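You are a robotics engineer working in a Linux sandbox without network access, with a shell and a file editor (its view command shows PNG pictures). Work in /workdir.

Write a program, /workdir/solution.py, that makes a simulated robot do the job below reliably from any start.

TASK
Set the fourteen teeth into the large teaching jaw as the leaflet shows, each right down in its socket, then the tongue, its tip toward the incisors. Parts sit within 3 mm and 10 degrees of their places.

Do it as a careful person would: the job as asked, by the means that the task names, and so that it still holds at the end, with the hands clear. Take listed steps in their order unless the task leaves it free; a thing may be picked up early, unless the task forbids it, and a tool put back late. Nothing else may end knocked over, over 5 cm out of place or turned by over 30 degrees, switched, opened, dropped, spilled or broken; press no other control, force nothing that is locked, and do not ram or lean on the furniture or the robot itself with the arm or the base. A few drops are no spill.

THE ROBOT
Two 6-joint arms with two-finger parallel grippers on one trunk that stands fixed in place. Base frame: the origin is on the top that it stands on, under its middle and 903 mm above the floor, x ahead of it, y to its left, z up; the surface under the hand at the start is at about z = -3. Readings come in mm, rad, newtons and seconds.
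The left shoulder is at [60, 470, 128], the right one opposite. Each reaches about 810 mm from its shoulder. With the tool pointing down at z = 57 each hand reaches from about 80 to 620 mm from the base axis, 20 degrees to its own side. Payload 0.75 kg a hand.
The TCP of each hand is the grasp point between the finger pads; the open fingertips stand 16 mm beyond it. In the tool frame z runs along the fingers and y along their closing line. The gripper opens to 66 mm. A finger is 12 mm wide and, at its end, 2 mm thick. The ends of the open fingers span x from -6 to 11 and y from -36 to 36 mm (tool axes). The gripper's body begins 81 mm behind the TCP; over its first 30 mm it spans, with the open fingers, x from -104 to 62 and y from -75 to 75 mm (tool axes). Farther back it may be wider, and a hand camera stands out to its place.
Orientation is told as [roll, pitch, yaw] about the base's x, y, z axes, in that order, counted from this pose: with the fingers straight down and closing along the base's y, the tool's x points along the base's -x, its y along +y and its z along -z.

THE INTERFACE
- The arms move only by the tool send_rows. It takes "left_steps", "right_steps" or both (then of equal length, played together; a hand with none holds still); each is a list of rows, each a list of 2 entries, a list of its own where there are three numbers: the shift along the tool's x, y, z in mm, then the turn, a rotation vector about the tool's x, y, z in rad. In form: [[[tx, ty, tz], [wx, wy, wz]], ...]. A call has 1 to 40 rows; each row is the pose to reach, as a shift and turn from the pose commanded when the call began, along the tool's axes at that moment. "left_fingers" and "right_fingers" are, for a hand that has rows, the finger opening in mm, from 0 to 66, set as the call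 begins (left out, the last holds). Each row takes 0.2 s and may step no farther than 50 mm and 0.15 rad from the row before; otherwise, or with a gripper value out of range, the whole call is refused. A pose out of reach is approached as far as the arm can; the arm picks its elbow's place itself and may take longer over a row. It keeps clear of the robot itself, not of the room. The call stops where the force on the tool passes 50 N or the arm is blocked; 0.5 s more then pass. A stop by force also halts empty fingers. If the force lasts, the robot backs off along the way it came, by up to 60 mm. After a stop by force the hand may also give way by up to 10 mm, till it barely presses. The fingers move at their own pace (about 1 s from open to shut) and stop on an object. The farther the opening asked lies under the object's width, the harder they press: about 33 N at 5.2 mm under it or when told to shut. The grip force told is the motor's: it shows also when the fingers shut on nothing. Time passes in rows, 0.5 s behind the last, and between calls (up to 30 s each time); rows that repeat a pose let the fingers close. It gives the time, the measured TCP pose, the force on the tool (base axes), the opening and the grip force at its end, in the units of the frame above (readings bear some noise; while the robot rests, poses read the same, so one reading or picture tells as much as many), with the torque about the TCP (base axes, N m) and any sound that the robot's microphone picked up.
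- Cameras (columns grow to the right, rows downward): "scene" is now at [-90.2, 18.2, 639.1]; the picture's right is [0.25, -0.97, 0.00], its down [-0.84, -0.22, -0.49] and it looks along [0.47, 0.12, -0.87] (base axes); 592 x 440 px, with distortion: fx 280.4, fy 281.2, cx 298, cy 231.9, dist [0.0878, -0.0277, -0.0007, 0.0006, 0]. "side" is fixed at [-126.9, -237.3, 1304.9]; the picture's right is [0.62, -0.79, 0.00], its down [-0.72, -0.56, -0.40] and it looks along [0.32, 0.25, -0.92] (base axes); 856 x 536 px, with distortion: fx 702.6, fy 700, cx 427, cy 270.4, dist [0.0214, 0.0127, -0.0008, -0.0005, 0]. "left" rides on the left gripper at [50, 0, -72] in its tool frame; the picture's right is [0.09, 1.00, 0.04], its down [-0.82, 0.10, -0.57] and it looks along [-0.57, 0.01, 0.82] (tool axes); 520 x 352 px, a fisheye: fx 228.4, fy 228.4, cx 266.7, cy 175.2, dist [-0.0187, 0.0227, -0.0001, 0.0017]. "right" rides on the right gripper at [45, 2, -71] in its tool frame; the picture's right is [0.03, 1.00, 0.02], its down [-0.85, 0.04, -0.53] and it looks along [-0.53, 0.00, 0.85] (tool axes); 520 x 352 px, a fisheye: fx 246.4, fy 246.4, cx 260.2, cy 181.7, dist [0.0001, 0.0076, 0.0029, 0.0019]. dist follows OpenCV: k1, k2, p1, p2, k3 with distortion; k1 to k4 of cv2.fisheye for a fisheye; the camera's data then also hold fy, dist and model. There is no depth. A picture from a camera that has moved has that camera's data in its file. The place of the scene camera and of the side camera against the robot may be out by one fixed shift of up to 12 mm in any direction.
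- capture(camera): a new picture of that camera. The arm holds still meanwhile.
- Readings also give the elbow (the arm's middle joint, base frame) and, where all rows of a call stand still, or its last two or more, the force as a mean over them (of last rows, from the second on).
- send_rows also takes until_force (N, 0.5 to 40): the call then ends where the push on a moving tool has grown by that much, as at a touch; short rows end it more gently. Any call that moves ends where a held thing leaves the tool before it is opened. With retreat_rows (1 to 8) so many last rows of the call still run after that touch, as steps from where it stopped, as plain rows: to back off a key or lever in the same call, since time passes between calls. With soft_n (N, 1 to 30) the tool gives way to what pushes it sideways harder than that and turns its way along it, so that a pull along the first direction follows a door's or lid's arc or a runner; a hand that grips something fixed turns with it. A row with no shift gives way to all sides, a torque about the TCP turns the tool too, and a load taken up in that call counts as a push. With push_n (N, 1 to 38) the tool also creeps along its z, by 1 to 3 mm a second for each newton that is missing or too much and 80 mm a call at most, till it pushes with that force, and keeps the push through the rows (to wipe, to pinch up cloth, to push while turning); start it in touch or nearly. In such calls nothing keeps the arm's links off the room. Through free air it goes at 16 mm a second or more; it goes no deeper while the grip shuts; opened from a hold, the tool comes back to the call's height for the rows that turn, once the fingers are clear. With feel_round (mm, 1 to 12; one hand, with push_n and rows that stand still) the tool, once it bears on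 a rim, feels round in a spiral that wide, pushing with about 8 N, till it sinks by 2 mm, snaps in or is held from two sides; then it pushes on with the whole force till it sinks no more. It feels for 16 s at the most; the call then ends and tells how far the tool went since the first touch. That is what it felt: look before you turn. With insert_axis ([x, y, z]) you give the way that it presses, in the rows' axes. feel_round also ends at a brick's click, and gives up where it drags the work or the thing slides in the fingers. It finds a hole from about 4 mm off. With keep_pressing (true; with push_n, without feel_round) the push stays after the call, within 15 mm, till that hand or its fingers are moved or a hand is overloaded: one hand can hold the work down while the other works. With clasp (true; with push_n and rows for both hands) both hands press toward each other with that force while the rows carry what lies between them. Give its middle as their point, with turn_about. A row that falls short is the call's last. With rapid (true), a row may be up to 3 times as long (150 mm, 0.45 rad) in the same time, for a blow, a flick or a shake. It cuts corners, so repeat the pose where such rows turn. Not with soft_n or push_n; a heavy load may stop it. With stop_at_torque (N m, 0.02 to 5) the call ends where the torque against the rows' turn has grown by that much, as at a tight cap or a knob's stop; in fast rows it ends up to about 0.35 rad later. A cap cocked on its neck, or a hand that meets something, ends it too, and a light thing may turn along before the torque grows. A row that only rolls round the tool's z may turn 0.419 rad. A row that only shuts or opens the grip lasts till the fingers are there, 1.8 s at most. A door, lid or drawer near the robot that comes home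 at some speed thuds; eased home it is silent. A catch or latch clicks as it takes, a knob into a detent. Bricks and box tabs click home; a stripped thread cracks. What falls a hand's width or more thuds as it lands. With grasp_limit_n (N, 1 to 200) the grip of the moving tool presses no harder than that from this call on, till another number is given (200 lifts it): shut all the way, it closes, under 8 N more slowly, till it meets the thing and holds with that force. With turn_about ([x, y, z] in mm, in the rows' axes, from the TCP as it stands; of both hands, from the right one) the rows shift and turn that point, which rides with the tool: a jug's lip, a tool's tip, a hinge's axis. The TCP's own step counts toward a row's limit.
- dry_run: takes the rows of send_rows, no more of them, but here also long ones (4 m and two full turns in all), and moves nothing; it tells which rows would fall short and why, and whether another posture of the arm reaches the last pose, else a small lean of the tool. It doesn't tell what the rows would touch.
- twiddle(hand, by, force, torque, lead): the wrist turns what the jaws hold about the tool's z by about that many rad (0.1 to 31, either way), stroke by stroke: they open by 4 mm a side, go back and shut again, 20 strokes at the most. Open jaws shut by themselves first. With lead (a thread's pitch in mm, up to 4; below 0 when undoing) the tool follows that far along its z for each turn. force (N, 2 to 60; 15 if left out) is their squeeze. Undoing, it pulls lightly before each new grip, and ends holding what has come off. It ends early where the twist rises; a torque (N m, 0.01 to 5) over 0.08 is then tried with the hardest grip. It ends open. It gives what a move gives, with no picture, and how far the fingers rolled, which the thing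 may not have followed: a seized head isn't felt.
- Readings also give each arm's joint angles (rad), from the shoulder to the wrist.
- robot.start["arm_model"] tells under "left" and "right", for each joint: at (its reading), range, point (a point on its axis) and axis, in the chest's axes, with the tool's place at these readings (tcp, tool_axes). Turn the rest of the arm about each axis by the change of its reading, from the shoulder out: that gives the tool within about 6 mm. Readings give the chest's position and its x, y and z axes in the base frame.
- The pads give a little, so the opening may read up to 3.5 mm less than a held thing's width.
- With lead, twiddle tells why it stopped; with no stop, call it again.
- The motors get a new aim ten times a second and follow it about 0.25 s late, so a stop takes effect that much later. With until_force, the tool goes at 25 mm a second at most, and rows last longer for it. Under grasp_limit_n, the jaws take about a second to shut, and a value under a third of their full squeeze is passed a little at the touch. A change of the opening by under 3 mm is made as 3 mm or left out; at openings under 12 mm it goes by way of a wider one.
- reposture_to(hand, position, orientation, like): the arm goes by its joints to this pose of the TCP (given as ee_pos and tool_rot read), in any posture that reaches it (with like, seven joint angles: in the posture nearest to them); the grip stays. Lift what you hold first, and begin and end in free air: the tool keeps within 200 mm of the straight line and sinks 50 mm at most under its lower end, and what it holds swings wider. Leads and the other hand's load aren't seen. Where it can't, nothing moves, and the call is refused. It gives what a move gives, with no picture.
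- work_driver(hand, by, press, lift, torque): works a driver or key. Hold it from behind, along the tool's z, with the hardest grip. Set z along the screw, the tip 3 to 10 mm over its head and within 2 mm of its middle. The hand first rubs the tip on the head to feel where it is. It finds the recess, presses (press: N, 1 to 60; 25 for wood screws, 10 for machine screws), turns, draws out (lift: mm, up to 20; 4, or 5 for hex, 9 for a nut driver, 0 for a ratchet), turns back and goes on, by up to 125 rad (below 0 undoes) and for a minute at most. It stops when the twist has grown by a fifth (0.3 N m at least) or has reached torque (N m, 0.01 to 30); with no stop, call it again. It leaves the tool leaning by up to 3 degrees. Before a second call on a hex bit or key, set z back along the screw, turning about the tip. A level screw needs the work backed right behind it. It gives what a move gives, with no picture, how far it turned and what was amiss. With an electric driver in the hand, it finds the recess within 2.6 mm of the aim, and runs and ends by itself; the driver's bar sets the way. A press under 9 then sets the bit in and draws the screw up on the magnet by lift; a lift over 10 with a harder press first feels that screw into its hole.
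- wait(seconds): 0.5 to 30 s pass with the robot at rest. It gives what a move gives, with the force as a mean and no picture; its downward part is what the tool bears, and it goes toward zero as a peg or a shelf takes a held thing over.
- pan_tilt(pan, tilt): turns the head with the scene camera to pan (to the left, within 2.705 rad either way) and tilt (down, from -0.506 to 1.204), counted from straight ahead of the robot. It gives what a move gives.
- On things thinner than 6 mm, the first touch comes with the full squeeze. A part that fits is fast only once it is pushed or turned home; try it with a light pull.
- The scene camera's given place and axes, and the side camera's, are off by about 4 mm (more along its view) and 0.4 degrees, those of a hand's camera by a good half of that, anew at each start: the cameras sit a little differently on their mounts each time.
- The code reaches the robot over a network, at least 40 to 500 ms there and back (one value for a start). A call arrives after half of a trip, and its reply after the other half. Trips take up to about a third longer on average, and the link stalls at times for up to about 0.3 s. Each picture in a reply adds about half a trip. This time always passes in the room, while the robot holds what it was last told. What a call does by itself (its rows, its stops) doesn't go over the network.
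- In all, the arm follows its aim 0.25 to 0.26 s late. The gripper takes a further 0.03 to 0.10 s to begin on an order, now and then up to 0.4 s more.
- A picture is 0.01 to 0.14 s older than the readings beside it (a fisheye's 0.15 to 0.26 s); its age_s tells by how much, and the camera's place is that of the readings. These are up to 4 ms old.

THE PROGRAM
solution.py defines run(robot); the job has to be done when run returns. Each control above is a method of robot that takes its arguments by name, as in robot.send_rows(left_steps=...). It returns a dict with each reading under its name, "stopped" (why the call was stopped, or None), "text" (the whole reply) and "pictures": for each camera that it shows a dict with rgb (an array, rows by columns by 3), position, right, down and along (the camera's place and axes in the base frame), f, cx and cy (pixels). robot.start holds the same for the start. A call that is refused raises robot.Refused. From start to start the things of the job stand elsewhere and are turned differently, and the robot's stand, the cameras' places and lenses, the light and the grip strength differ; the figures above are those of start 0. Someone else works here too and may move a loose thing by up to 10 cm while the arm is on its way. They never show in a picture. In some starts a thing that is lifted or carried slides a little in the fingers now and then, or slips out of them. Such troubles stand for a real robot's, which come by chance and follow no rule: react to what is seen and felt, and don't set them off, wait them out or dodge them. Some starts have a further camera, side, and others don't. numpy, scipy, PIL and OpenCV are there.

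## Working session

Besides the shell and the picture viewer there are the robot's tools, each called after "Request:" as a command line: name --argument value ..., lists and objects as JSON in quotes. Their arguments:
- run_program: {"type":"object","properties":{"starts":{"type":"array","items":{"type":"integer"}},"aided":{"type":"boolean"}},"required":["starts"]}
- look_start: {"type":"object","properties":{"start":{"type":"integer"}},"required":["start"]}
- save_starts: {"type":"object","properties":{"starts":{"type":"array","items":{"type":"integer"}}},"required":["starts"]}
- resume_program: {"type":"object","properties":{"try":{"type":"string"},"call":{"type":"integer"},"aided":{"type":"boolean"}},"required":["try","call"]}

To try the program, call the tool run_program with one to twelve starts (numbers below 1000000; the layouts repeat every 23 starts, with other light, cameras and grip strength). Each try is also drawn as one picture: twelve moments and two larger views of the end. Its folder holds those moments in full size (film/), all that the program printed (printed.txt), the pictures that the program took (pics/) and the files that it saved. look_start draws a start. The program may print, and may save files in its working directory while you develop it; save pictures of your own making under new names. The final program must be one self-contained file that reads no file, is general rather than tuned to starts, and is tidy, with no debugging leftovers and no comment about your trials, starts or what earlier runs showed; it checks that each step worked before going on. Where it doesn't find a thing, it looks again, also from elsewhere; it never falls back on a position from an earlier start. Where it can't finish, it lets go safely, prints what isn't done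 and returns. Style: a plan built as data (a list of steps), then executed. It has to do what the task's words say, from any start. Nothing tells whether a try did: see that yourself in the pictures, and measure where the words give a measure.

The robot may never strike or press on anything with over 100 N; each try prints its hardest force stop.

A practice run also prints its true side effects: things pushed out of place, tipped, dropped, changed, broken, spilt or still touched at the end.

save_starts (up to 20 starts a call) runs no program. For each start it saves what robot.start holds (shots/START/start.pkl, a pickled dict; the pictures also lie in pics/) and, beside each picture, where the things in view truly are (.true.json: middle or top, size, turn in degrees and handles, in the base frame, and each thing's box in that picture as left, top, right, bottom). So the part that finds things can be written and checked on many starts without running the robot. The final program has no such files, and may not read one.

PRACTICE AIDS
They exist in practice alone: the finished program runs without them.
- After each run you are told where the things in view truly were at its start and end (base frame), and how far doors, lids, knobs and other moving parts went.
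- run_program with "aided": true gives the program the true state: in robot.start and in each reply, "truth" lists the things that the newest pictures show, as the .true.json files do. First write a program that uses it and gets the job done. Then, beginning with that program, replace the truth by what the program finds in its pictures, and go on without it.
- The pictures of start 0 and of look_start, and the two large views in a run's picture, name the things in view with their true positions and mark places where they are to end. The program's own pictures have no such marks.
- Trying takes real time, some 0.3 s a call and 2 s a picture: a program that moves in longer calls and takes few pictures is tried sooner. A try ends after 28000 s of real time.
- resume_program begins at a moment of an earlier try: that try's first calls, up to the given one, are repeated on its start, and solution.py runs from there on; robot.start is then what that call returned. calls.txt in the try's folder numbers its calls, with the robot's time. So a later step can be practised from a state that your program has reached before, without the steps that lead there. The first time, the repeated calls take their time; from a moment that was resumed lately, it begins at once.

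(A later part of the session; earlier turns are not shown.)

```bash
cd /workdir && cat src/g_motion.py src/h_bench.py
```

```text
# --------------------------------------------------------------------- obstacles and arms

def raise_to_hull(heights, points):
    """Raises a map of heights to the top of the points' convex hull."""
    low = np.floor(points[:, :2].min(0) - GRID_ORIGIN).astype(int).clip(0)
    high = np.ceil(points[:, :2].max(0) - GRID_ORIGIN).astype(int).clip(0) + 1
    window = heights[low[1]:high[1], low[0]:high[0]]
    cells = np.stack(np.indices(window.shape)[::-1], -1) + low + GRID_ORIGIN
    planes = ConvexHull(points).equations
    level = -(cells @ planes[:, :2].T + planes[:, 3]) / (planes[:, 2] + 1e-9)
    top, bottom = level[..., planes[:, 2] >= 0].min(-1), level[..., planes[:, 2] < 0].max(-1)
    np.maximum(window, np.where(top >= bottom, top, TABLE_Z), out=window, casting="unsafe")


class Obstacles:
    """A map of the heights of all that stands on the table, to keep a hand clear of it."""

    STEPS = np.array([0, 1, 2, 3, 5, 8, 12, 18])

    def __init__(self, heights, parts=()):
        self.heights = heights.copy()
        for part in parts:
            for piece in PIECES[part.kind]:
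                raise_to_hull(self.heights, carry(part.pose, piece))
        discs = (cv2.getStructuringElement(cv2.MORPH_ELLIPSE, (2 * r + 1,) * 2) for r in self.STEPS)
        self.ceilings = np.stack([cv2.dilate(self.heights, disc) + np.float32(r)
                                  for r, disc in zip(self.STEPS, discs)], -1)

    def clearance(self, points):
        """The least room round the points, in steps up to 18 mm; -1 if one is inside something."""
        free = (points[..., 2:] > on_grid(self.ceilings, points)).reshape(-1, len(self.STEPS))
        return np.r_[-1, self.STEPS][free.all(0).sum()]


class Arm:
    """Moves one hand to poses of the kit's frame, making up for sag and friction."""

    SAG = np.array([0, 22, 10, 8, 8, 0]) / 1000
    DRAG = np.array([3.8, -5, 8, 2, 1.5, 5.5]) / 1000
    LOAD_DRAG = np.array([0, 22, 0, 3.5, 4, 0]) / 1000
    PARKED = np.array([0.1, -0.55, 1.85, 0, 1.65, 0])

    def __init__(self, robot, hand):
        self.robot, self.hand, self.reply = robot, hand, robot.start
        self.calibration = None
        self.aim = read_pose(self.reply, hand)  # the pose last commanded
        self.aim_known = False
        self.sense = np.zeros(6)  # the way that each joint turned last
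        self.learned_lag = np.zeros((2, 6))
        self.bias = np.eye(4)  # what the last picture added to the calibration

    @property
    def q(self):
        return joints_for(self.hand, read_pose(self.reply, self.hand))

    @property
    def opening(self):
        return self.reply[self.hand + "_width"]

    @property
    def tool(self):
        return self.bias @ self.calibration.tool(self.hand, self.q)

    def joints(self, tool):
        return self.calibration.joints(self.hand, inverse(self.bias) @ tool)

    def lag(self, q):
        load = gravity_load(q)
        return (self.SAG * load - self.sense * (self.DRAG + self.LOAD_DRAG * abs(load))
                + self.learned_lag[(self.sense > 0) * 1, np.arange(6)])

    def send(self, aims, fingers=None, **options):
        """Plays commanded poses; False if the robot stopped on the way."""
        poses = [self.aim]
        for aim in aims:
            step = twist_between(poses[-1], aim)
            rows = int(max(np.linalg.norm(step[:3]) / 48, np.linalg.norm(step[3:]) / LEVER / 0.145)) + 1
            poses += [blend(poses[-1], aim, (k + 1) / rows) for k in range(rows)]
        if fingers is not None:
            options[self.hand + "_fingers"] = float(np.clip(fingers, 0, OPEN))
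        for first in range(1, len(poses), 40):
            batch = poses[first:first + 40]
            steps = [twist_between(self.aim, pose) for pose in batch]
            options[self.hand + "_steps"] = [[s[:3].tolist(), (s[3:] / LEVER).tolist()] for s in steps]
            self.reply = self.robot.send_rows(**options)
            self.aim = batch[-1]
            if self.reply["stopped"] or abs(self.q - joints_for(self.hand, self.aim)).max() > 0.16:
                self.aim, self.aim_known = forward(self.hand, self.q - self.lag(self.q)), False
                return False
        return True

    def follow(self, path, fingers=None, in_air=True, **options):
        """Takes the joints through a path, one row for each entry."""
        anchor, aims, turned = self.q, [], np.zeros(6, bool)
        for q in path:
            moves = abs(q - anchor) > 0.0015
            self.sense = np.where(moves, np.sign(q - anchor), self.sense)
            anchor, turned = np.where(moves, q, anchor), turned | moves
            aims.append(forward(self.hand, q - self.lag(q)))
        done = self.send(aims, fingers, **options)
        if done and in_air:
            miss = np.clip(self.q - path[-1], -0.012, 0.012)
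            self.learned_lag[(self.sense > 0) * 1, np.arange(6)] += 0.35 * miss * turned
        return done

    def anchor(self):
        """In free air, makes the commanded pose known again."""
        if not self.aim_known:
            aim = forward(self.hand, self.q - self.lag(self.q))
            angles = Rotation.from_matrix(aim[:3, :3] @ TOOL_DOWN).as_euler("xyz")
            try:
                self.reply = self.robot.reposture_to(
                    hand=self.hand, position=aim[:3, 3].tolist(), orientation=angles.tolist(),
                    like=self.reply[self.hand + "_joint angles"])
            except self.robot.Refused:
                return
            self.aim, self.aim_known = aim, True

    def sweep(self, waypoints):
        """A path from here through joint waypoints, easing in and out."""
        knots = np.array([self.q, *waypoints])
        rows = np.r_[0, np.cumsum(np.linalg.norm(np.diff(knots, axis=0) * [15, 15, 11, 6, 8, 7], axis=1))]
        at = rows[-1] * (1 - np.cos(np.linspace(0, np.pi, int(rows[-1] * 1.2) + 3)[1:])) / 2
        return np.stack([np.interp(at, rows, column) for column in knots.T], 1)

    def glide(self, goal, pace=10.0, fingers=None, **options):
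        """Moves the tool in a straight line, at about pace mm a row."""
        start = self.tool
        rows = int(np.linalg.norm(twist_between(start, goal)) / pace) + 1
        path = [self.joints(blend(start, goal, (k + 1) / rows)) for k in range(rows)]
        return self.follow(path + path[-1:], fingers, **options)

    def miss(self, goal):
        return np.linalg.norm(carry(self.tool, FINGERTIP) - carry(goal, FINGERTIP))

    def settle(self, goal, tolerance, tries=6):
        """Corrects the tool's pose till it is close enough to the goal."""
        for _ in range(tries):
            if self.miss(goal) <= tolerance or not self.glide(goal):
                break
        return self.miss(goal)

    def set_fingers(self, opening, **options):
        return self.send([self.aim] * 4, opening, **options)


# ------------------------------------------------------------------------ the workbench

# the two scrub tops beside the mat: x range and height
CLOTHS = [((325, 540), 38.0), ((-540, -365), 75.0), ((-540, -430), 145.0)]
# target x and y, azimuth and elevation of the camera in degrees, and distance, for the right hand
SURVEY = [(60, -10, -60, 70, 310), (50, -130, -10, 62, 270), (210, -110, -100, 58, 270),
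          (230, -30, -10, 54, 280), (220, -60, 80, 75, 280), (240, 20, 170, 72, 280),
          (210, 100, -90, 72, 270), (40, 120, 0, 64, 270)]
SIGHT_TILT = 18.0  # between the tool's z and the clearest line of sight of its camera


def tool_axes(azimuth, tilt):
    """Fingers down and the camera toward the azimuth, then the tips swung away from it."""
    return rot(UP * (azimuth + np.pi)) @ rot(-Y_AXIS * tilt) @ TOOL_DOWN


class Bench:
    """The robot and all that it knows about the table."""

    def __init__(self, robot):
        self.robot = robot
        self.arms = {hand: Arm(robot, hand) for hand in SIDE}
        self.calibration = None
        self.parts = []
        self.findable = len(SOCKETS) + 1  # how many parts are worth looking for
        self.held = {}  # for a hand, its part and that part's pose in the tool frame
        self.neutral = {}  # for a hand, the table's tint in its camera
        self.leaflet = Leaflet()
        self.room = HEIGHTS

    def map_room(self):
        """The heights of the kit, the leaflet, the cloths and the robot's own feet."""
        y, x = np.indices(GRID_SHAPE) + GRID_ORIGIN[::-1, None, None]
        room, sheet = HEIGHTS.copy(), self.leaflet.sheet()
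        raise_to_hull(room, np.vstack([sheet, sheet * [1, 1, 0] + [0, 30, 2 * TABLE_Z]]))
        for (low, high), top in CLOTHS:
            room[(x >= low) & (x <= high) & (y > -170) & (y < 190)] = top
        for foot, radius, top in ((np.zeros(3), 55, 700), (shoulder("left"), 95, 160),
                                  (shoulder("right"), 95, 160)):
            centre = self.calibration.to_kit(frame(origin=foot))[:2, 3]
            room[np.hypot(x - centre[0], y - centre[1]) < radius] = top
        self.room = room

    def obstacles(self, without=()):
        carried = [part for part, _ in self.held.values()]
        return Obstacles(self.room, [p for p in self.parts if p not in without and p not in carried])

    def hand_points(self, hand, opening):
        points = np.vstack([finger_points(opening), BODY_POINTS]) / self.calibration.scale
        if hand in self.held:
            part, in_hand = self.held[hand]
            points = np.vstack([points, carry(in_hand, VERTICES[part.kind][::3])])
        return points

    def above(self, hand, tool, opening):
        """Joint angles over a pose of the tool, just high enough to be clear of everything."""
        obstacles, points = self.obstacles(), self.hand_points(hand, opening)
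        q = self.calibration.joints(hand, tool)
        for _ in range(15):
            if obstacles.clearance(carry(self.calibration.tool(hand, q), points)) < 12:
                q[1] -= 0.015
        return q

    def travel(self, hand, goal, fingers=None):
        """Takes a hand through the air to joint angles, the other one out of its way."""
        for other in self.arms.values():
            if other.hand != hand and abs(other.q - Arm.PARKED).max() > 0.2:
                self.fly(other, Arm.PARKED)
        return self.fly(self.arms[hand], goal, fingers)

    def fly(self, arm, goal, fingers=None):
        arm.anchor()
        arm.bias = np.eye(4)
        obstacles = self.obstacles()
        points = self.hand_points(arm.hand, max(arm.opening, fingers or 0))

        def room_along(path):
            rooms = [obstacles.clearance(carry(self.calibration.tool(arm.hand, q), points))
                     for q in np.vstack([path, (path[1:] + path[:-1]) / 2])]
            return np.minimum(np.array(rooms) - 18, 0) @ np.minimum(np.array(rooms) - 18, 0)

        raised = [np.array([0, -lift, 0, 0, 0, 0]) for lift in (0, 0.08, 0.16, 0.28, 0.45)]
        paths = [arm.sweep([arm.q + lift, goal + lift, goal]) for lift in raised]
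        return arm.follow(min(paths, key=room_along), fingers)

    def look(self, hand):
        """Takes a picture with a hand's camera and finds out exactly where it was taken from."""
        arm, calibration = self.arms[hand], self.calibration
        view = View(self.robot.capture(camera=hand)["pictures"][hand])
        view.pose = calibration.camera(hand, arm.q)
        mask_fingers(view, calibration.mounts[hand], arm.opening)
        if hand in self.held:
            part, in_hand = self.held[hand]
            part.pose = calibration.tool(hand, arm.q) @ in_hand
        free = free_of(view, self.parts)
        doubt = calibration.doubt(hand, arm.q)
        if doubt > 0.8:
            search_turns(view, free, min(8.0, 2 * doubt))
        information, share = align(view, lambda: seen_edges(view, free),
                                   (8, 5, 3, 2, 2) if doubt > 0.8 else (4, 2, 2))
        if share > 0.45:
            calibration.learn(hand, arm.q, view.pose, information)
        else:
            information = np.zeros((6, 6))
        view.hand, view.q, view.measured = hand, arm.q, (view.pose, information)
        view.share = share
        view.pose = calibration.fuse(hand, arm.q, *view.measured)
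        arm.bias = view.pose @ inverse(calibration.camera(hand, arm.q))
        if hand in self.neutral:
            paint(view, self.neutral[hand])
        return view

    def vantage(self, hands, target, azimuth, elevation, distance):
        """A hand and its joint angles for a look at the target, as nearly as asked as can be."""
        obstacles = self.obstacles()
        changes = product(range(-180, 180, 15), (0, -8, 8, -16, -24, -32), (0, 40))
        for turn, rise, back in sorted(changes, key=lambda c: abs(c[0]) / 3 + abs(c[1]) + c[2] / 2):
            axes = tool_axes(np.radians(azimuth + turn), np.radians(90 - SIGHT_TILT - elevation - rise))
            eye = target - (distance + back) * axes @ rot(-Y_AXIS * np.radians(SIGHT_TILT))[:, 2]
            for hand in hands:
                tool = frame(axes, eye - axes @ self.calibration.mount(hand)[:3, 3])
                q = self.calibration.joints(hand, tool)
                if (joint_margin(q) > 0.03
                        and obstacles.clearance(carry(tool, self.hand_points(hand, OPEN))) >= 18):
                    return hand, q
        return None

    def look_at(self, hands, target, azimuth, elevation, distance):
        found = self.vantage(hands, np.asarray(target, float), azimuth, elevation, distance)
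        if found:
            self.travel(*found, fingers=OPEN)
            return self.look(found[0])
        return None

    def find_kit(self):
        """Parks the arms and finds the kit with the head's camera."""
        mounts = {}
        for hand, arm in self.arms.items():
            mounts[hand] = measure_mount(self.robot.start, self.robot.start["pictures"][hand], hand)
            arm.anchor()
            arm.follow(arm.sweep([arm.q + [0, -0.2, 0, 0, 0, 0], Arm.PARKED]), OPEN)
        for pan, tilt in ((0, 1.0), (0.25, 0.9), (-0.25, 0.9)):
            self.robot.pan_tilt(pan=pan, tilt=tilt)
            kit, match = locate_kit(View(self.robot.capture(camera="scene")["pictures"]["scene"]))
            if match > 0.17:
                self.calibration = Calibration(kit, mounts)
                for arm in self.arms.values():
                    arm.calibration = self.calibration
                self.map_room()
                return True
        return False

    def tour(self, turn=0):
        """Pictures of the whole table; turn shifts their directions by some degrees."""
        views = [self.look_at([hand], (side * x, y, 25), 90 + side * (azimuth - 90) + turn, elevation, distance)
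                 for hand, side in (("right", 1), ("left", -1)) for x, y, azimuth, elevation, distance in SURVEY]
        return list(filter(None, views))

    def survey(self):
        """Calibrates the arms and finds the leaflet and the parts."""
        views = self.tour()
        for hand in SIDE:
            self.neutral[hand] = neutral_tint([view for view in views if view.hand == hand])
        for view in views:
            view.pose = self.calibration.fuse(view.hand, view.q, *view.measured)
            paint(view, self.neutral[view.hand])
        self.leaflet = find_leaflet(views)
        self.map_room()
        self.complete_stock(views)
        return bool(self.parts)

    def confirm(self, part, views, shift=0.7, degrees=2.0):
        """Refines a part's pose; False if the views show that it isn't there."""
        seen = Part(part.kind, part.pose)
        sights = sights_of(part.middle, views, [other for other in self.parts if other is not part])
        share, count = fit(seen, sights, spring(MIDDLES[part.kind], shift, degrees), (7, 5, 3, 2, 2))
        moved = np.linalg.norm(seen.middle - part.middle)
        note("confirm", part.kind, len(sights), share, count, moved)
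        if share > 0.4 and moved < 2.5 + shift:
            part.pose = seen.pose
            return True
        return count < 20

    def take_stock(self, views):
        """Forgets the parts that the views show to be gone, and adds those that they show anew."""
        self.parts = [part for part in self.parts if self.confirm(part, views)]
        if not any(part.kind == "tongue" for part in self.parts):
            self.parts += find_tongue(views, self.parts, self.room)
        if sum(part.kind in TEETH for part in self.parts) < len(SOCKETS):
            jaw_base = np.array([[*corner * 1.02, z] for corner in JAW_BASE for z in (0, BASE_Z)])
            self.parts += find_teeth(views, self.parts, self.room, [self.leaflet.sheet(), jaw_base])
        note("stock", len(views), len(self.parts), *self.parts)

    def complete_stock(self, views):
        """Takes stock, with more and more pictures as long as parts are missing."""
        self.take_stock(views)
        for turn in (40, -70):
            if len(self.parts) < self.findable:
                views = views + self.tour(turn)
                self.take_stock(views)
        self.findable = len(self.parts)

    def search(self, hand, place):
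        """Takes stock round a place where something wasn't as expected."""
        hands = sorted(SIDE, key=lambda other: other != hand)
        views = [self.look_at(hands, (*place[:2], 25), azimuth, 60, 240) for azimuth in (-90, -10, 90, 190)]
        self.complete_stock(list(filter(None, views)))
```

```bash
cd /workdir && cat src/i_planner.py src/j_job.py
```

```text
# ---------------------------------------------------------------------- choosing a move

SEAT_Z = {"incisor": 27.7, "canine": 20.8, "premolar": 25.2, "molar": 28.7, "tongue": 17.7}
PAD = np.array([3, 0, 11])  # where the fingers pinch, in the tool frame
# bare spots of the table where a part can be laid down to be taken anew
SPOTS = [(x, -190) for x in range(-240, 241, 60)]


@dataclass(eq=False)
class Place:
    """A pose in which a part can be left, and how deep it is then sunk into a hole."""

    pose: np.ndarray
    depth: float


@dataclass(eq=False)
class Seat:
    """Where a part is to end."""

    name: str
    kind: str
    pose: np.ndarray

    def places(self):
        spins, rim = ((0,), POST_Z) if self.kind == "tongue" else ((0, np.pi), RIM_Z)
        return [Place(self.pose @ frame(rot(UP * spin)), rim - self.pose[2, 3]) for spin in spins]

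    def holds(self, part):
        return part.kind == self.kind and any(
            np.linalg.norm(part.middle - carry(place.pose, MIDDLES[part.kind])) < 2.4
            and np.linalg.norm(rotvec(place.pose[:3, :3].T @ part.pose[:3, :3])) < np.radians(8)
            for place in self.places())


SEATS = [Seat(f"{'right' if x > 0 else 'left'} {kind} in socket {7 - k // 2} from the front", kind,
              frame(rot(UP * turn), (x, y, SEAT_Z[kind])))
         for k, (kind, x, y, turn, _, _) in enumerate(SOCKETS)]
SEATS.append(Seat("tongue", "tongue", frame(rot(-UP * np.pi / 2), (*POST[:2], SEAT_Z["tongue"]))))


@dataclass(eq=False)
class Grip:
    hand: str
    tool: np.ndarray  # in the part's frame
    width: float
    cost: float = 0.0
    square: bool = True  # flat on two sides, so that the part's turn in it is certain


def pinch(kind, axes):
    """The tool's pose with these axes where it pinches a crown, and the width between the pads."""
    crown = PIECES[kind][0] @ axes
    weights = [np.exp((side * crown[:, 1] - (side * crown[:, 1]).max()) / 0.4) for side in (1, -1)]
    touches = np.array([weight @ crown / weight.sum() for weight in weights])
    if kind == "tongue":
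        touches += np.outer(-8 - touches @ axes[0], axes[0])
    point = np.r_[touches[:, :2].mean(0), touches[:, 2].max()]
    return frame(axes, axes @ (point - PAD)), np.ptp(crown[:, 1])


def grips_for(part):
    if part.kind == "tongue":
        ways = product((0, 180), range(-60, 61, 10), (0, -20, 20, -40, 40))
    else:
        spins = [0, 90, 180, 270]
        if part.pose[2, 2] < 0.95:
            level = np.degrees(np.arctan2(part.pose[2, 1], part.pose[2, 0]))
            spins += [level, level + 180]
        ways = product(spins, range(-120, 121, 10), [0])
    grips = []
    for spin, tilt, lean in ways:
        tool, width = pinch(part.kind, rot(X_AXIS * np.radians(lean)) @ tool_axes(*np.radians([spin, tilt])))
        cost = ((tilt - 8) / 35) ** 2 + (lean / 15) ** 2 + 0.4 * (spin % 180 == 90)
        grips += [Grip(hand, tool, width, min(cost, 2 + cost / 4), spin % 90 == 0) for hand in SIDE]
    return grips


@dataclass(eq=False)
class Move:
    part: Part
    grip: Grip
    place: Place
    cost: float


def way_out(tool):
    """The way up that keeps a part between the open fingers."""
    return unit(UP - tool[:3, 1] * tool[2, 1])


class Planner:
    """Finds the next move on a part's best route to one of the goals.

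    A route may lead by way of holders or of the bare table, to change the hand or the grip.
    """

    RELAY_COST = 3.0

    def __init__(self, bench, part, goals, held=None):
        """held is the grip in which the part already is, if any."""
        self.part, self.calibration = part, bench.calibration
        self.others = [other for other in bench.parts if other is not part]
        self.obstacles = bench.obstacles(without=[part])
        self.grips = grips_for(part) + ([held] if held else [])
        if held:
            self.taking = np.where([grip is held for grip in self.grips], 0, np.inf)
        else:
            self.taking = self.strains(part.pose, 4)
        # for each grip: the cost from holding the part in it on, and where to leave it first
        self.onward = np.full(len(self.grips), np.inf)
        self.first = np.full(len(self.grips), None)
        self.relays = []
        crooked = np.where([grip.square for grip in self.grips], 0, np.inf)
        for place in filter(self.vacant, goals):
            self.offer(place, self.strains(shifted(place.pose, 3 * UP), 2.5) + crooked)

    def offer(self, place, costs):
        self.first[costs < self.onward] = place
        self.onward = np.minimum(costs, self.onward)

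    def vacant(self, place):
        points = carry(place.pose, VERTICES[self.part.kind][::4])
        if not place.depth:
            return self.obstacles.clearance(points + 12.5 * UP) >= 12
        return all(other.distance(points + lift * UP).min() > -1.5 for other in self.others for lift in (0, 20, 40))

    def strain(self, grip, pose, gap):
        """How awkward a grip is at a pose, with the fingers opened by a gap on each side."""
        tool, scale = pose @ grip.tool, self.calibration.scale
        if tool[2, 2] > -0.2 or abs(tool[2, 1]) > 0.72:
            return np.inf
        margin = min(joint_margin(self.calibration.joints(grip.hand, shifted(tool, UP * lift)))
                     for lift in (0, 42))
        if margin < 0.03:
            return np.inf
        fingers = np.vstack([finger_points(grip.width * scale + extra) for extra in (0, 2 * gap)])
        finger_room = self.obstacles.clearance(carry(tool, fingers / scale))
        body_room = self.obstacles.clearance(carry(tool, BODY_POINTS / scale))
        if finger_room < 0 or body_room < 5:
            return np.inf
        return 3 / (finger_room + 0.7) + 15 / body_room + 0.15 / margin

    def strains(self, pose, gap):
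        return np.array([self.strain(grip, pose, gap) + grip.cost / 2 for grip in self.grips])

    def allow(self, places):
        """Lets routes also lead by way of these places."""
        self.relays += [(place, self.strains(place.pose, 4)) for place in filter(self.vacant, places)]
        for place, strains in self.relays * 2:
            self.offer(place, strains + self.RELAY_COST + (strains + self.onward).min())

    def best_move(self, whims=0.0):
        costs = self.taking + self.onward + whims
        return Move(self.part, self.grips[costs.argmin()], self.first[costs.argmin()], costs.min())


def holder_places(part):
    turns = {"tongue": (0, 180), "molar": (0, 90, 180, 270)}.get(part.kind, range(0, 360, 30))
    return [Place(frame(rot(UP * np.radians(turn)), (x, y, HOLDER_FLOOR_Z)), HOLDER_Z - HOLDER_FLOOR_Z)
            for kind, x, y in HOLDERS if kind == part.kind for turn in turns]


def table_places(part):
    """The tongue stands on its peg there; a tooth lies, on the side that is now its lower one."""
    axes = np.eye(3)
    if part.kind != "tongue":
        upper = unit(np.r_[part.pose[2, :2], 0]) if part.pose[2, 2] < 0.95 else Y_AXIS
        axes = rot(np.cross(upper, UP) * np.radians(76 if part.kind == "molar" else 82))
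    height = TABLE_Z + 0.5 - (VERTICES[part.kind] @ axes[2]).min()
    turned = [rot(UP * turn) @ axes for turn in np.radians(range(0, 360, 45))]
    return [Place(frame(axes, (*(spot - axes[:2, 2] * 30), height)), 0) for spot in SPOTS for axes in turned]


# ------------------------------------------------------------------------------ the job

GRIP_FORCE = 20.0
PAD_GIVE = 1.3  # by which the opening reads less than a held part's width


class Job(Bench):
    """The steps of the plan."""

    def __init__(self, robot):
        super().__init__(robot)
        self.random = np.random.default_rng(0)

    def open_seats(self, kind):
        return [seat for seat in SEATS if seat.kind == kind and not any(map(seat.holds, self.parts))]

    def loose_parts(self):
        return [part for part in self.parts if not any(seat.holds(part) for seat in SEATS)]

    def choose(self, wishes, setbacks):
        """The easiest move for any of the (part, goals); after setbacks, others get a chance too."""
        planners = [Planner(self, part, goals) for part, goals in wishes]
        whims = [self.random.uniform(0, min(setbacks, 4), len(planner.grips)) for planner in planners]
        for relays, good_enough in ((None, 7), (holder_places, 22), (table_places, np.inf)):
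            for planner in planners if relays else ():
                planner.allow(relays(planner.part))
            moves = [planner.best_move(whim) for planner, whim in zip(planners, whims)]
            if any(move.cost < good_enough for move in moves):
                return min(moves, key=lambda move: move.cost)
        return None

    def next_move(self, kind, setbacks):
        """A move that brings a part of this kind on, or else takes another out of its way."""
        seats, loose = self.open_seats(kind), self.loose_parts()
        wanted = [part for part in loose if part.kind == kind]
        move = self.choose([(part, [place for seat in seats for place in seat.places()]) for part in wanted], setbacks)
        if move or not wanted:
            return move
        spots = np.array([thing.pose[:3, 3] for thing in seats + wanted])
        near = [part for part in loose if part.distance(spots).min() < 50]
        return self.choose([(part, [place for place in holder_places(part)
                                    if np.linalg.norm(spots - place.pose[:3, 3], axis=1).min() > 70])
                            for part in near], setbacks)

    def back_out(self, arm, fingers=None):
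        if fingers is not None:
            arm.set_fingers(fingers)
        arm.glide(shifted(arm.tool, way_out(arm.tool) * 40), 8)

    def take(self, part, grip):
        """Grasps and lifts a part; False if it isn't where it was, or the fingers didn't get it."""
        hand, arm, scale = grip.hand, self.arms[grip.hand], self.calibration.scale

        def goal(back=0.0):
            tool = part.pose @ grip.tool
            return shifted(tool, way_out(tool) * back)

        obstacles = self.obstacles(without=[part])
        opening = max(np.minimum(grip.width * scale + np.array([14, 11, 8]), OPEN), key=lambda opening: min(
            obstacles.clearance(carry(goal(4), finger_points(opening) / scale)), 3))
        if not (self.travel(hand, self.above(hand, goal(38), opening), opening)
                and self.confirm(part, [self.look(hand)])):
            return False
        arm.glide(goal(30))
        arm.settle(goal(30), 1.8)
        arm.glide(goal(), 7)
        if not self.confirm(part, [self.look(hand)]) or arm.settle(goal(), 1.1) > 3:
            self.back_out(arm)
            return False
        arm.set_fingers(0, grasp_limit_n=GRIP_FORCE)
        note("closed", arm.miss(goal()), arm.opening, grip.width * scale)
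        if abs(arm.opening + PAD_GIVE - grip.width * scale) > 2.5 + 0.1 * grip.width:
            self.back_out(arm, opening)
            return False
        self.held[hand] = (part, inverse(arm.tool) @ part.pose)
        self.back_out(arm)
        return True

    def track(self, hand):
        """Measures how the held part sits in the fingers; gives the share of its outline that matches."""
        arm, view = self.arms[hand], self.look(hand)
        part, in_hand = self.held[hand]
        sights = [(view, view.free)]
        for swings, slides in (([0], [(0, 0, 0)]), (range(-60, 61, 15), list(product((-5, 0, 5), [0], (-5, 0, 5))))):
            guesses = []
            for swing, slide in product(swings, slides):
                slip = frame(rot(Y_AXIS * np.radians(swing)), PAD + slide) @ frame(origin=-PAD)
                guess = Part(part.kind, arm.tool @ slip @ in_hand)
                share, _ = fit(guess, sights, spring(MIDDLES[part.kind], 1, (5, 5, 2)), (10, 7, 5, 3, 2, 2))
                guess.match = share - abs(swing) / 1000 - np.linalg.norm(slide) / 200
                guesses.append(guess)
            best = max(guesses, key=lambda guess: guess.match)
            note("track", best.match, arm.opening, inverse(arm.tool @ in_hand @ frame(origin=MIDDLES[part.kind])) @ best.pose @ frame(origin=MIDDLES[part.kind]))
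            if best.match > 0.6:
                break
        if best.match > 0.35:
            self.held[hand] = (part, inverse(arm.tool) @ best.pose)
        return best.match

    def still_held(self, hand):
        if self.arms[hand].opening < 5:
            self.held.pop(hand, None)
        return hand in self.held

    def tool_for(self, hand, place, height):
        return shifted(place.pose, UP * height) @ inverse(self.held[hand][1])

    def bring(self, move):
        """Carries the held part over its place, or over another if it has slid too far for that."""
        hand, place = move.grip.hand, move.place
        arm, planned = self.arms[hand], move.grip
        for _ in range(4):
            self.travel(hand, self.above(hand, self.tool_for(hand, place, place.depth + 12), arm.opening))
            if not self.still_held(hand):
                return None
            self.track(hand)
            grip = Grip(hand, inverse(self.held[hand][1]), planned.width, square=planned.square)
            slip = twist_between(planned.tool, grip.tool)
            if np.linalg.norm(slip[:3]) > 3.5 or np.linalg.norm(slip[3:]) > LEVER * np.radians(7):
                goals = [goal for seat in self.open_seats(move.part.kind) for goal in seat.places()]
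                planner = Planner(self, move.part, goals, grip)
                if np.isinf(planner.strain(grip, shifted(place.pose, 4 * UP), 2)):
                    planner.allow(holder_places(move.part) + table_places(move.part))
                    place, planned = planner.best_move().place or place, grip
                    note("replanned", place.pose)
                    continue
            arm.glide(self.tool_for(hand, place, place.depth + 4), 8)
            if self.still_held(hand):
                self.track(hand)
                if arm.settle(self.tool_for(hand, place, place.depth + 3), 1.2) < 2.5 and self.still_held(hand):
                    return place
            if hand not in self.held:
                return None
        return place

    def leave(self, hand, place):
        """Lowers the held part into its place and lets go; False if it isn't seen there afterward."""
        arm, (part, in_hand) = self.arms[hand], self.held[hand]
        arm.glide(self.tool_for(hand, place, 0), 5, in_air=False)
        for push in (2.5, 4.5) if place.depth else ():
            arm.glide(self.tool_for(hand, place, -push), 5, in_air=False)
            note("pressed", inverse(place.pose) @ arm.tool @ in_hand, arm.reply[hand + "_contact_force"][2])
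        del self.held[hand]
        part.pose = place.pose
        self.back_out(arm, arm.opening + PAD_GIVE + 5)
        views = [self.look(hand)]
        azimuth = np.degrees(np.arctan2(*(views[0].eye - part.middle)[1::-1]))
        views.append(self.look_at([hand], part.middle, azimuth - 70 * SIDE[hand] * np.sign(-arm.q[5]), 52, 170))
        there = self.confirm(part, list(filter(None, views)), 2, 4)
        note("left", inverse(place.pose @ frame(origin=MIDDLES[part.kind])) @ part.pose @ frame(origin=MIDDLES[part.kind]))
        return there

    def make(self, move):
        """Makes a move; if it fails, finds out where the parts are now."""
        hand = move.grip.hand
        note("==", move.part, hand, "y", move.grip.tool[:3, 1], "tilt", np.degrees(np.arctan2(-move.grip.tool[2, 0], -move.grip.tool[2, 2])), "to", move.place.pose, move.cost)
        place = self.take(move.part, move.grip) and self.bring(move)
        if place and self.leave(hand, place):
            return True
        note("FAILED")
        self.parts.remove(move.part)
        self.search(hand, self.arms[hand].tool[:3, 3])
        return False

    def set_parts(self, kind):
        """Fills all seats of one kind."""
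        setbacks = 0
        for _ in range(8 + 4 * len(self.open_seats(kind))):
            move = self.open_seats(kind) and self.next_move(kind, setbacks)
            if not move:
                break
            setbacks = 0 if self.make(move) else setbacks + 1
        return not self.open_seats(kind)

    def stand_back(self):
        for arm in self.arms.values():
            self.fly(arm, Arm.PARKED)


PLAN = [("find the mat with the jaw", Job.find_kit, ()),
        ("find the teeth and the tongue", Job.survey, ()),
        ("set the molars", Job.set_parts, ("molar",)),
        ("set the premolars", Job.set_parts, ("premolar",)),
        ("set the canines", Job.set_parts, ("canine",)),
        ("set the incisors", Job.set_parts, ("incisor",)),
        ("set the tongue", Job.set_parts, ("tongue",))]


def run(robot):
    job = Job(robot)
    for name, step, arguments in PLAN:
        if not step(job, *arguments):
            print("Could not", name)
    job.stand_back()
```

```bash
cd /workdir && for f in log brief rp track bb mk t22 fake mont truth; do echo "#### $f"; cat dev/$f.py; done
```

```text
#### log


# ======== development only
import pickle, time, traceback
np.set_printoptions(precision=1, suppress=True, linewidth=200)
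class Logged:
    def __init__(s, robot):
        s.r=robot; s.start=robot.start; s.Refused=robot.Refused; s.k=0; s.t0=time.time()
        s.f=open('log.pkl','wb'); pickle.dump(('start',{},s.start),s.f)
    def __getattr__(s, name):
        def call(**kw):
            s.k+=1
            try: r=getattr(s.r,name)(**kw)
            except s.Refused as e:
                pickle.dump((name,kw,str(e)),s.f); s.f.flush(); note('REFUSED',name,str(e)); raise
            pickle.dump((name,kw,r),s.f); s.f.flush(); s.last=r
            if r.get('stopped'): note('STOPPED',name,r['stopped'])
            return r
        return call
def show(x):
    if isinstance(x,Part): return '%s(%.0f %.0f %.0f t%.0f m%.2f)'%(x.kind[:3],*x.middle,degrees_between(x.pose[:3,2],UP),x.match)
    if isinstance(x,np.ndarray) and x.shape==(4,4): return '[%.1f %.1f %.1f|%.0f %.0f %.0f]'%(*x[:3,3],*np.degrees(rotvec(x[:3,:3])))
    if isinstance(x,(float,np.floating)): return '%.2f'%x
    return str(x)
def note(*a):
    print(note.robot.k if note.robot else '',*map(show,a),file=note.f,flush=True)
note.robot=None; note.f=None
main=run
def run(robot):
    robot=note.robot=Logged(robot); note.f=open('notes.txt','w')
    try: main(robot)
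    except Exception: traceback.print_exc()
    print('real',round(time.time()-robot.t0),'cpu',round(time.process_time()))
#### brief
"""brief.py run_dir [all]: one line for each move"""
import sys,re
for d in [a for a in sys.argv[1:] if a!='all']:
    L=open(d+'/notes.txt').read().splitlines(); print('#####',d); blocks=[[]]
    for l in L:
        if ' == ' in l: blocks.append([])
        blocks[-1].append(l)
    old=set()
    for b in blocks:
        out=[]; odd=False
        for l in b:
            w=l.split(); k=w[1]
            if k=='==': out.append(re.sub(r' y \[.*?\]','',l)); odd|=float(w[-1])>7.5
            elif k=='stock':
                P=re.findall(r'\w+\(.*?\)',l); key=lambda p:(p[:3],[float(x) for x in p[4:].split()[:3]])
                near=lambda p,S:any(key(p)[0]==key(q)[0] and max(abs(a-b) for a,b in zip(key(p)[1],key(q)[1]))<3 for q in S)
                out.append(f'\n     {w[0]} stock v{w[2]} n{w[3]} '+' '.join(p for p in P if (old and not near(p,old) and not (66<key(p)[1][2]<76 and int(p.split()[3][1:])<5)) or (not old and (int(p.split()[3][1:])>4 or float(p.split()[4][1:-1])<.66)))); old=set(P); odd=True
            elif k=='confirm':
                if not any('FAILED' in o for o in out) and b is not blocks[0]: out.append(f'c{w[4]}/{w[5]}'+(f'~{w[6]}' if float(w[6])>1.5 else '')); odd|=float(w[4])<.55 or float(w[6])>2
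                elif (float(w[4])<=.4 or float(w[6])>3.2) and int(w[5])>=20: out.append(f'gone:{w[2][:3]}{w[4]}/{w[5]}~{w[6]}')
            elif k=='track':
                v=[float(x) for x in re.findall(r'-?[\d.]+',l.split('[')[1])]; big=max(map(abs,v[:3]))>2 or max(map(abs,v[3:]))>5
                out.append(f't{w[2]}'+('['+l.split('[')[1] if big else '')); odd|=big or float(w[2])<.55
            elif k=='closed': e=float(w[3])+1.3-float(w[4]); out.append(f'w{e:.1f}/{w[2]}'); odd|=abs(e)>1.5 or float(w[2])>2.5
            elif k=='pressed': last=l.split('pressed ')[1]
            elif k=='left':
                v=[float(x) for x in re.findall(r'-?[\d.]+',l.split('[')[1])]; big=max(map(abs,v[:3]))>1.5 or max(map(abs,v[3:]))>4
                if big: out.append('p'+last+' L['+l.split('[')[1]); odd=True
            else: out.append(l); odd=True
        if odd or 'all' in sys.argv: print(' '.join(out))
#### rp
"""replay a run's log with the current sources: rp.py run_dir [main.py]"""
import sys,traceback; sys.path.insert(0,'dev')
import mk; from fake import Replay
def replay(d,extra=()):
    S=mk.load(['dev/log.py',*extra]); r=S.note.robot=Replay(d)
    try: S.main(r)
    except StopIteration as e: print(e)
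    return S,r
if __name__=='__main__': replay(sys.argv[1],sys.argv[2:])
#### track
"""print when things changed place, from an aided log"""
import sys; sys.path.insert(0,'dev'); from fake import *
np.set_printoptions(precision=0,suppress=True,linewidth=200)
r=Replay(sys.argv[1]); a,b=(int(sys.argv[2]),int(sys.argv[3])) if len(sys.argv)>2 else (0,9999); seen=[]; last=r.start
for k,(n,kw,rep) in enumerate(r.L):
    if isinstance(rep,str): continue
    if 'time_s' in rep: last=rep
    new=[t for t in rep.get('truth',[]) if 'centre' in t and not any(t['name']==u['name'] and np.abs(np.subtract(t['centre'],u['centre'])).max()<1.5 for u in seen)]
    seen+=new
    if a<=k<=b and (new or len(sys.argv)>2): print(k,n,[x for x in kw if 'steps' in x],len(kw.get('left_steps',kw.get('right_steps',[]))),last['time_s'],np.array(last['left_ee_pos']),np.array(last['right_ee_pos']),[(t['name'][6:],t['centre'],t['tilt']) for t in new][:4])
#### bb
import sys,pickle,time; sys.path.insert(0,'dev')
import mk; mk.load(); from sol import *
from mont import mont
np.set_printoptions(precision=2,suppress=True,linewidth=200)
HT=dict(incisor=57,canine=68,premolar=58,molar=52.5,tongue=45)
def load(s):
    b=pickle.load(open(f'v/b{s}.pkl','rb'))
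    for h in SIDE:
        vs=[v for v in b.views if v.hand==h]; n=neutral_tint(vs)
        for v in vs: paint(v,n)
    return b
def true_parts(c,truth):
    out=[]
    for t in truth:
        k=t['name'].split()[-1]
        if k in HT:
            T=c.to_kit(frame(rot(UP*np.radians(t['yaw'])),t['centre'])); p=Part(k,shifted(T,-UP*HT[k]/2)); p.tilt=t['tilt']; p.centre=T[:3,3]; p.t=t; out.append(p)
    return out
def centre(p): return carry(p.pose,UP*HT[p.kind]/2)
def yaw(p): return np.degrees(np.arctan2(p.pose[1,0],p.pose[0,0]))
def crop(v,p,free=None,size=(70,90),z=3,others=()):
    u=np.vstack([outline(v,q,v.free if free is None else free)[1] for q in (p,*others)]); o=np.round(v.project(centre(p))).astype(int)-np.array(size)//2
    im=cv2.warpAffine(v.rgb[...,::-1],np.array([[z,0,-z*o[0]],[0,z,-z*o[1]]],float),(size[0]*z,size[1]*z),flags=cv2.INTER_CUBIC)
    for q in u: cv2.circle(im,tuple(np.round((q-o)*z*16).astype(int)),16,(255,0,0),-1,cv2.LINE_AA,4)
    return im
def compare(found,P,quiet=False):
    """rigid planar alignment of truth to found, then errors"""
    A=np.array([p.centre for p in P]); B=np.array([centre(f) for f in found]); T=np.eye(4)
    for lim in (20,8,4,3):
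        d=np.linalg.norm(carry(T,A)[:,None]-B,axis=2); j=d.argmin(1); ok=(d.min(1)<lim)&np.array([p.kind!='tongue' for p in P])
        a,b=A[ok]-A[ok].mean(0),B[j[ok]]-B[j[ok]].mean(0); th=np.arctan2((a[:,0]*b[:,1]-a[:,1]*b[:,0]).sum(),(a[:,:2]*b[:,:2]).sum()); sc=np.sqrt((b[:,:2]**2).sum()/(a[:,:2]**2).sum()); R=rot(UP*th)*sc; T=frame(R,B[j[ok]].mean(0)-R@A[ok].mean(0))
    print('  align',T[:3,3],np.degrees(th).round(2),sc.round(4),'found',len(found),'of',len(P))
    for p,k in zip(P,j):
        f=found[k]; e=centre(f)-carry(T,p.centre); dy=(yaw(f)-yaw(p)-np.degrees(th)+90)%180-90; tl=degrees_between(f.pose[:3,2],UP)
        if not quiet or f.kind!=p.kind or np.linalg.norm(e)>1.5+(p.kind=='tongue') or abs(dy)>8 or f.match<.7 or p.tilt>3 or tl>3: print(f'  {p.kind:9}{f.kind==p.kind}',p.centre.round(),e,f'yaw {dy:.0f} tilt {tl:.0f}/{p.tilt} m {f.match:.2f}')
#### mk
import glob,sys
def source(extra=()): return ''.join(open(f).read() for f in sorted(glob.glob('/workdir/src/*.py')))+''.join(open(f).read() for f in extra)
def load(extra=()):
    import types; m=types.ModuleType('sol'); sys.modules['sol']=m; open('/tmp/sol.py','w').write(source(extra)); exec(compile(source(extra),'/tmp/sol.py','exec'),m.__dict__); return m
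if __name__=='__main__': open('/workdir/solution.py','w').write(source(sys.argv[1:]))
#### t22
"""plan only, on the true layouts"""
import sys,time; sys.path.insert(0,'dev')
import mk; S=mk.load(['dev/log.py']); from sol import *
from truth import *
HT=dict(incisor=57,canine=68,premolar=58,molar=52.5,tongue=45)
class R: pass
def job_for(s,shift=(0,0,0)):
    T=truth(s); r=R(); r.start=start(s); job=Job(r); j=[t for t in T if 'jaw' in t['name']][0]; yaw=np.radians(j['yaw'])
    K=frame(rot(UP*yaw),[*j['centre'][:2],j['foot_top_z'][0]]); c=job.calibration=Calibration(K,{h:(np.eye(4),np.zeros((6,6))) for h in SIDE})
    c.values[4]=np.mean([t['size'][2]/68 for t in T if 'canine' in t['name']])
    for t in T:
        k=t['name'].split()[-1]
        if k in HT:
            P=c.to_kit(frame(rot(UP*np.radians(t['yaw'])),t['centre'])); A=P[:3,:3]; p=P[:3,3]
            if t['tilt']>10:
                d=np.array([np.sign(p[0]),0,0]) if abs(p[0])>300 else np.array([0,np.sign(p[1]),0]); a=max([A[:,0],-A[:,0],A[:,1],-A[:,1]],key=lambda a:a@d) if k=='molar' else d
                A=rot(np.cross(UP,a)*np.radians(t['tilt']))@A
            job.parts.append(Part(k,frame(A,p-A[:,2]*HT[k]/2)))
    job.leaflet=Leaflet(0,160,0,222)
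    for t in T:
        if 'leaflet' in t['name']:
            P=c.to_kit(frame(rot(UP*np.radians(t['yaw'])),t['centre'])); job.leaflet=Leaflet(P[0,3],P[1,3]-t['size'][1]/2/c.scale-5,np.arctan2(P[1,0],P[0,0]),222)
    c.values[:3]+=shift; job.map_room(); return job
def dry(job):
    out=''
    for kind in (*TEETH,'tongue'):
        for _ in range(14):
            if not job.open_seats(kind) or not any(p.kind==kind for p in job.loose_parts()): break
            m=job.next_move(kind,0)
            if not m: out+=f' STUCK {[show(p) for p in job.loose_parts() if p.kind==kind]}'; break
            tilt=np.degrees(np.arctan2(-m.grip.tool[2,0],-m.grip.tool[2,2])); m.part.pose=m.place.pose
            out+=' %s%s%s%.0f%s:%.0f'%(m.part.kind[0],m.grip.hand[0].upper(),'x' if abs(m.grip.tool[0,1])>.9 else '',tilt,'T' if not m.place.depth else 'H' if m.place.pose[2,3]<4 else '',m.cost)
    return out
if __name__=='__main__':
  for s in map(int,sys.argv[1:]):
    t0=time.time(); job=job_for(s); print(s,len(job.parts),job.calibration.values[:2],dry(job),round(time.time()-t0),flush=True)
#### fake
"""A kinematic stand-in, to check code paths without the simulator."""
import numpy as np, pickle
class Replay:
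    class Refused(Exception): pass
        s.L=[]
        with open(path+'/log.pkl','rb') as f:
            while True:
                try: s.L.append(pickle.load(f))
                except EOFError: break
        s.start=s.L[0][2]; s.k=0; s.strict=True
    def __getattr__(s,name):
        def call(**kw):
            s.k+=1
            if s.k>=len(s.L): raise StopIteration('end of log')
            n,k,r=s.L[s.k]
            if n!=name or set(k)!=set(kw): raise StopIteration(f'diverged at {s.k}: log {n} {list(k)} now {name} {list(kw)}')
            if isinstance(r,str): raise s.Refused(r)
            s.last=r
            return r
        return call
#### mont
import cv2,numpy as np,sys
def mont(files,out,cols=2,scale=1.0,rot=False,crop=None,labels=True):
    ims=[]
    for f in files:
        im=cv2.imread(f) if isinstance(f,str) else f
        if crop: im=im[crop[1]:crop[3],crop[0]:crop[2]]
        if rot: im=im[::-1,::-1]
        im=cv2.resize(im,None,fx=scale,fy=scale,interpolation=cv2.INTER_CUBIC)
        if labels and isinstance(f,str): cv2.putText(im,f.split('/')[-1][:-4],(3,14),0,0.5,(0,255,255),1)
        ims.append(im)
    h=max(i.shape[0] for i in ims); w=max(i.shape[1] for i in ims)
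    ims=[cv2.copyMakeBorder(i,0,h-i.shape[0],0,w-i.shape[1],0) for i in ims]
    while len(ims)%cols: ims.append(ims[0]*0)
    cv2.imwrite(out,np.vstack([np.hstack(ims[i:i+cols]) for i in range(0,len(ims),cols)]))
if __name__=='__main__':
    mont(sys.argv[4:],sys.argv[1],int(sys.argv[2]),float(sys.argv[3]))
#### truth
import json,glob,pickle,numpy as np
def truth(s):
    th={}
    for f in glob.glob(f'shots/{s}/pics/*.true.json'):
        for t in json.load(open(f))['things']:
            th[(t['name'],tuple(t.get('centre',[0,0,0])))]=t
    T=list(th.values())
    if s==15: T.append(dict(name='large teaching jaw',centre=[365,-99,28],yaw=-92,size=[215,185,57],tilt=0,foot_top_z=[-1,56]))
    return T
def start(s): return pickle.load(open(f'shots/{s}/start.pkl','rb'))
```

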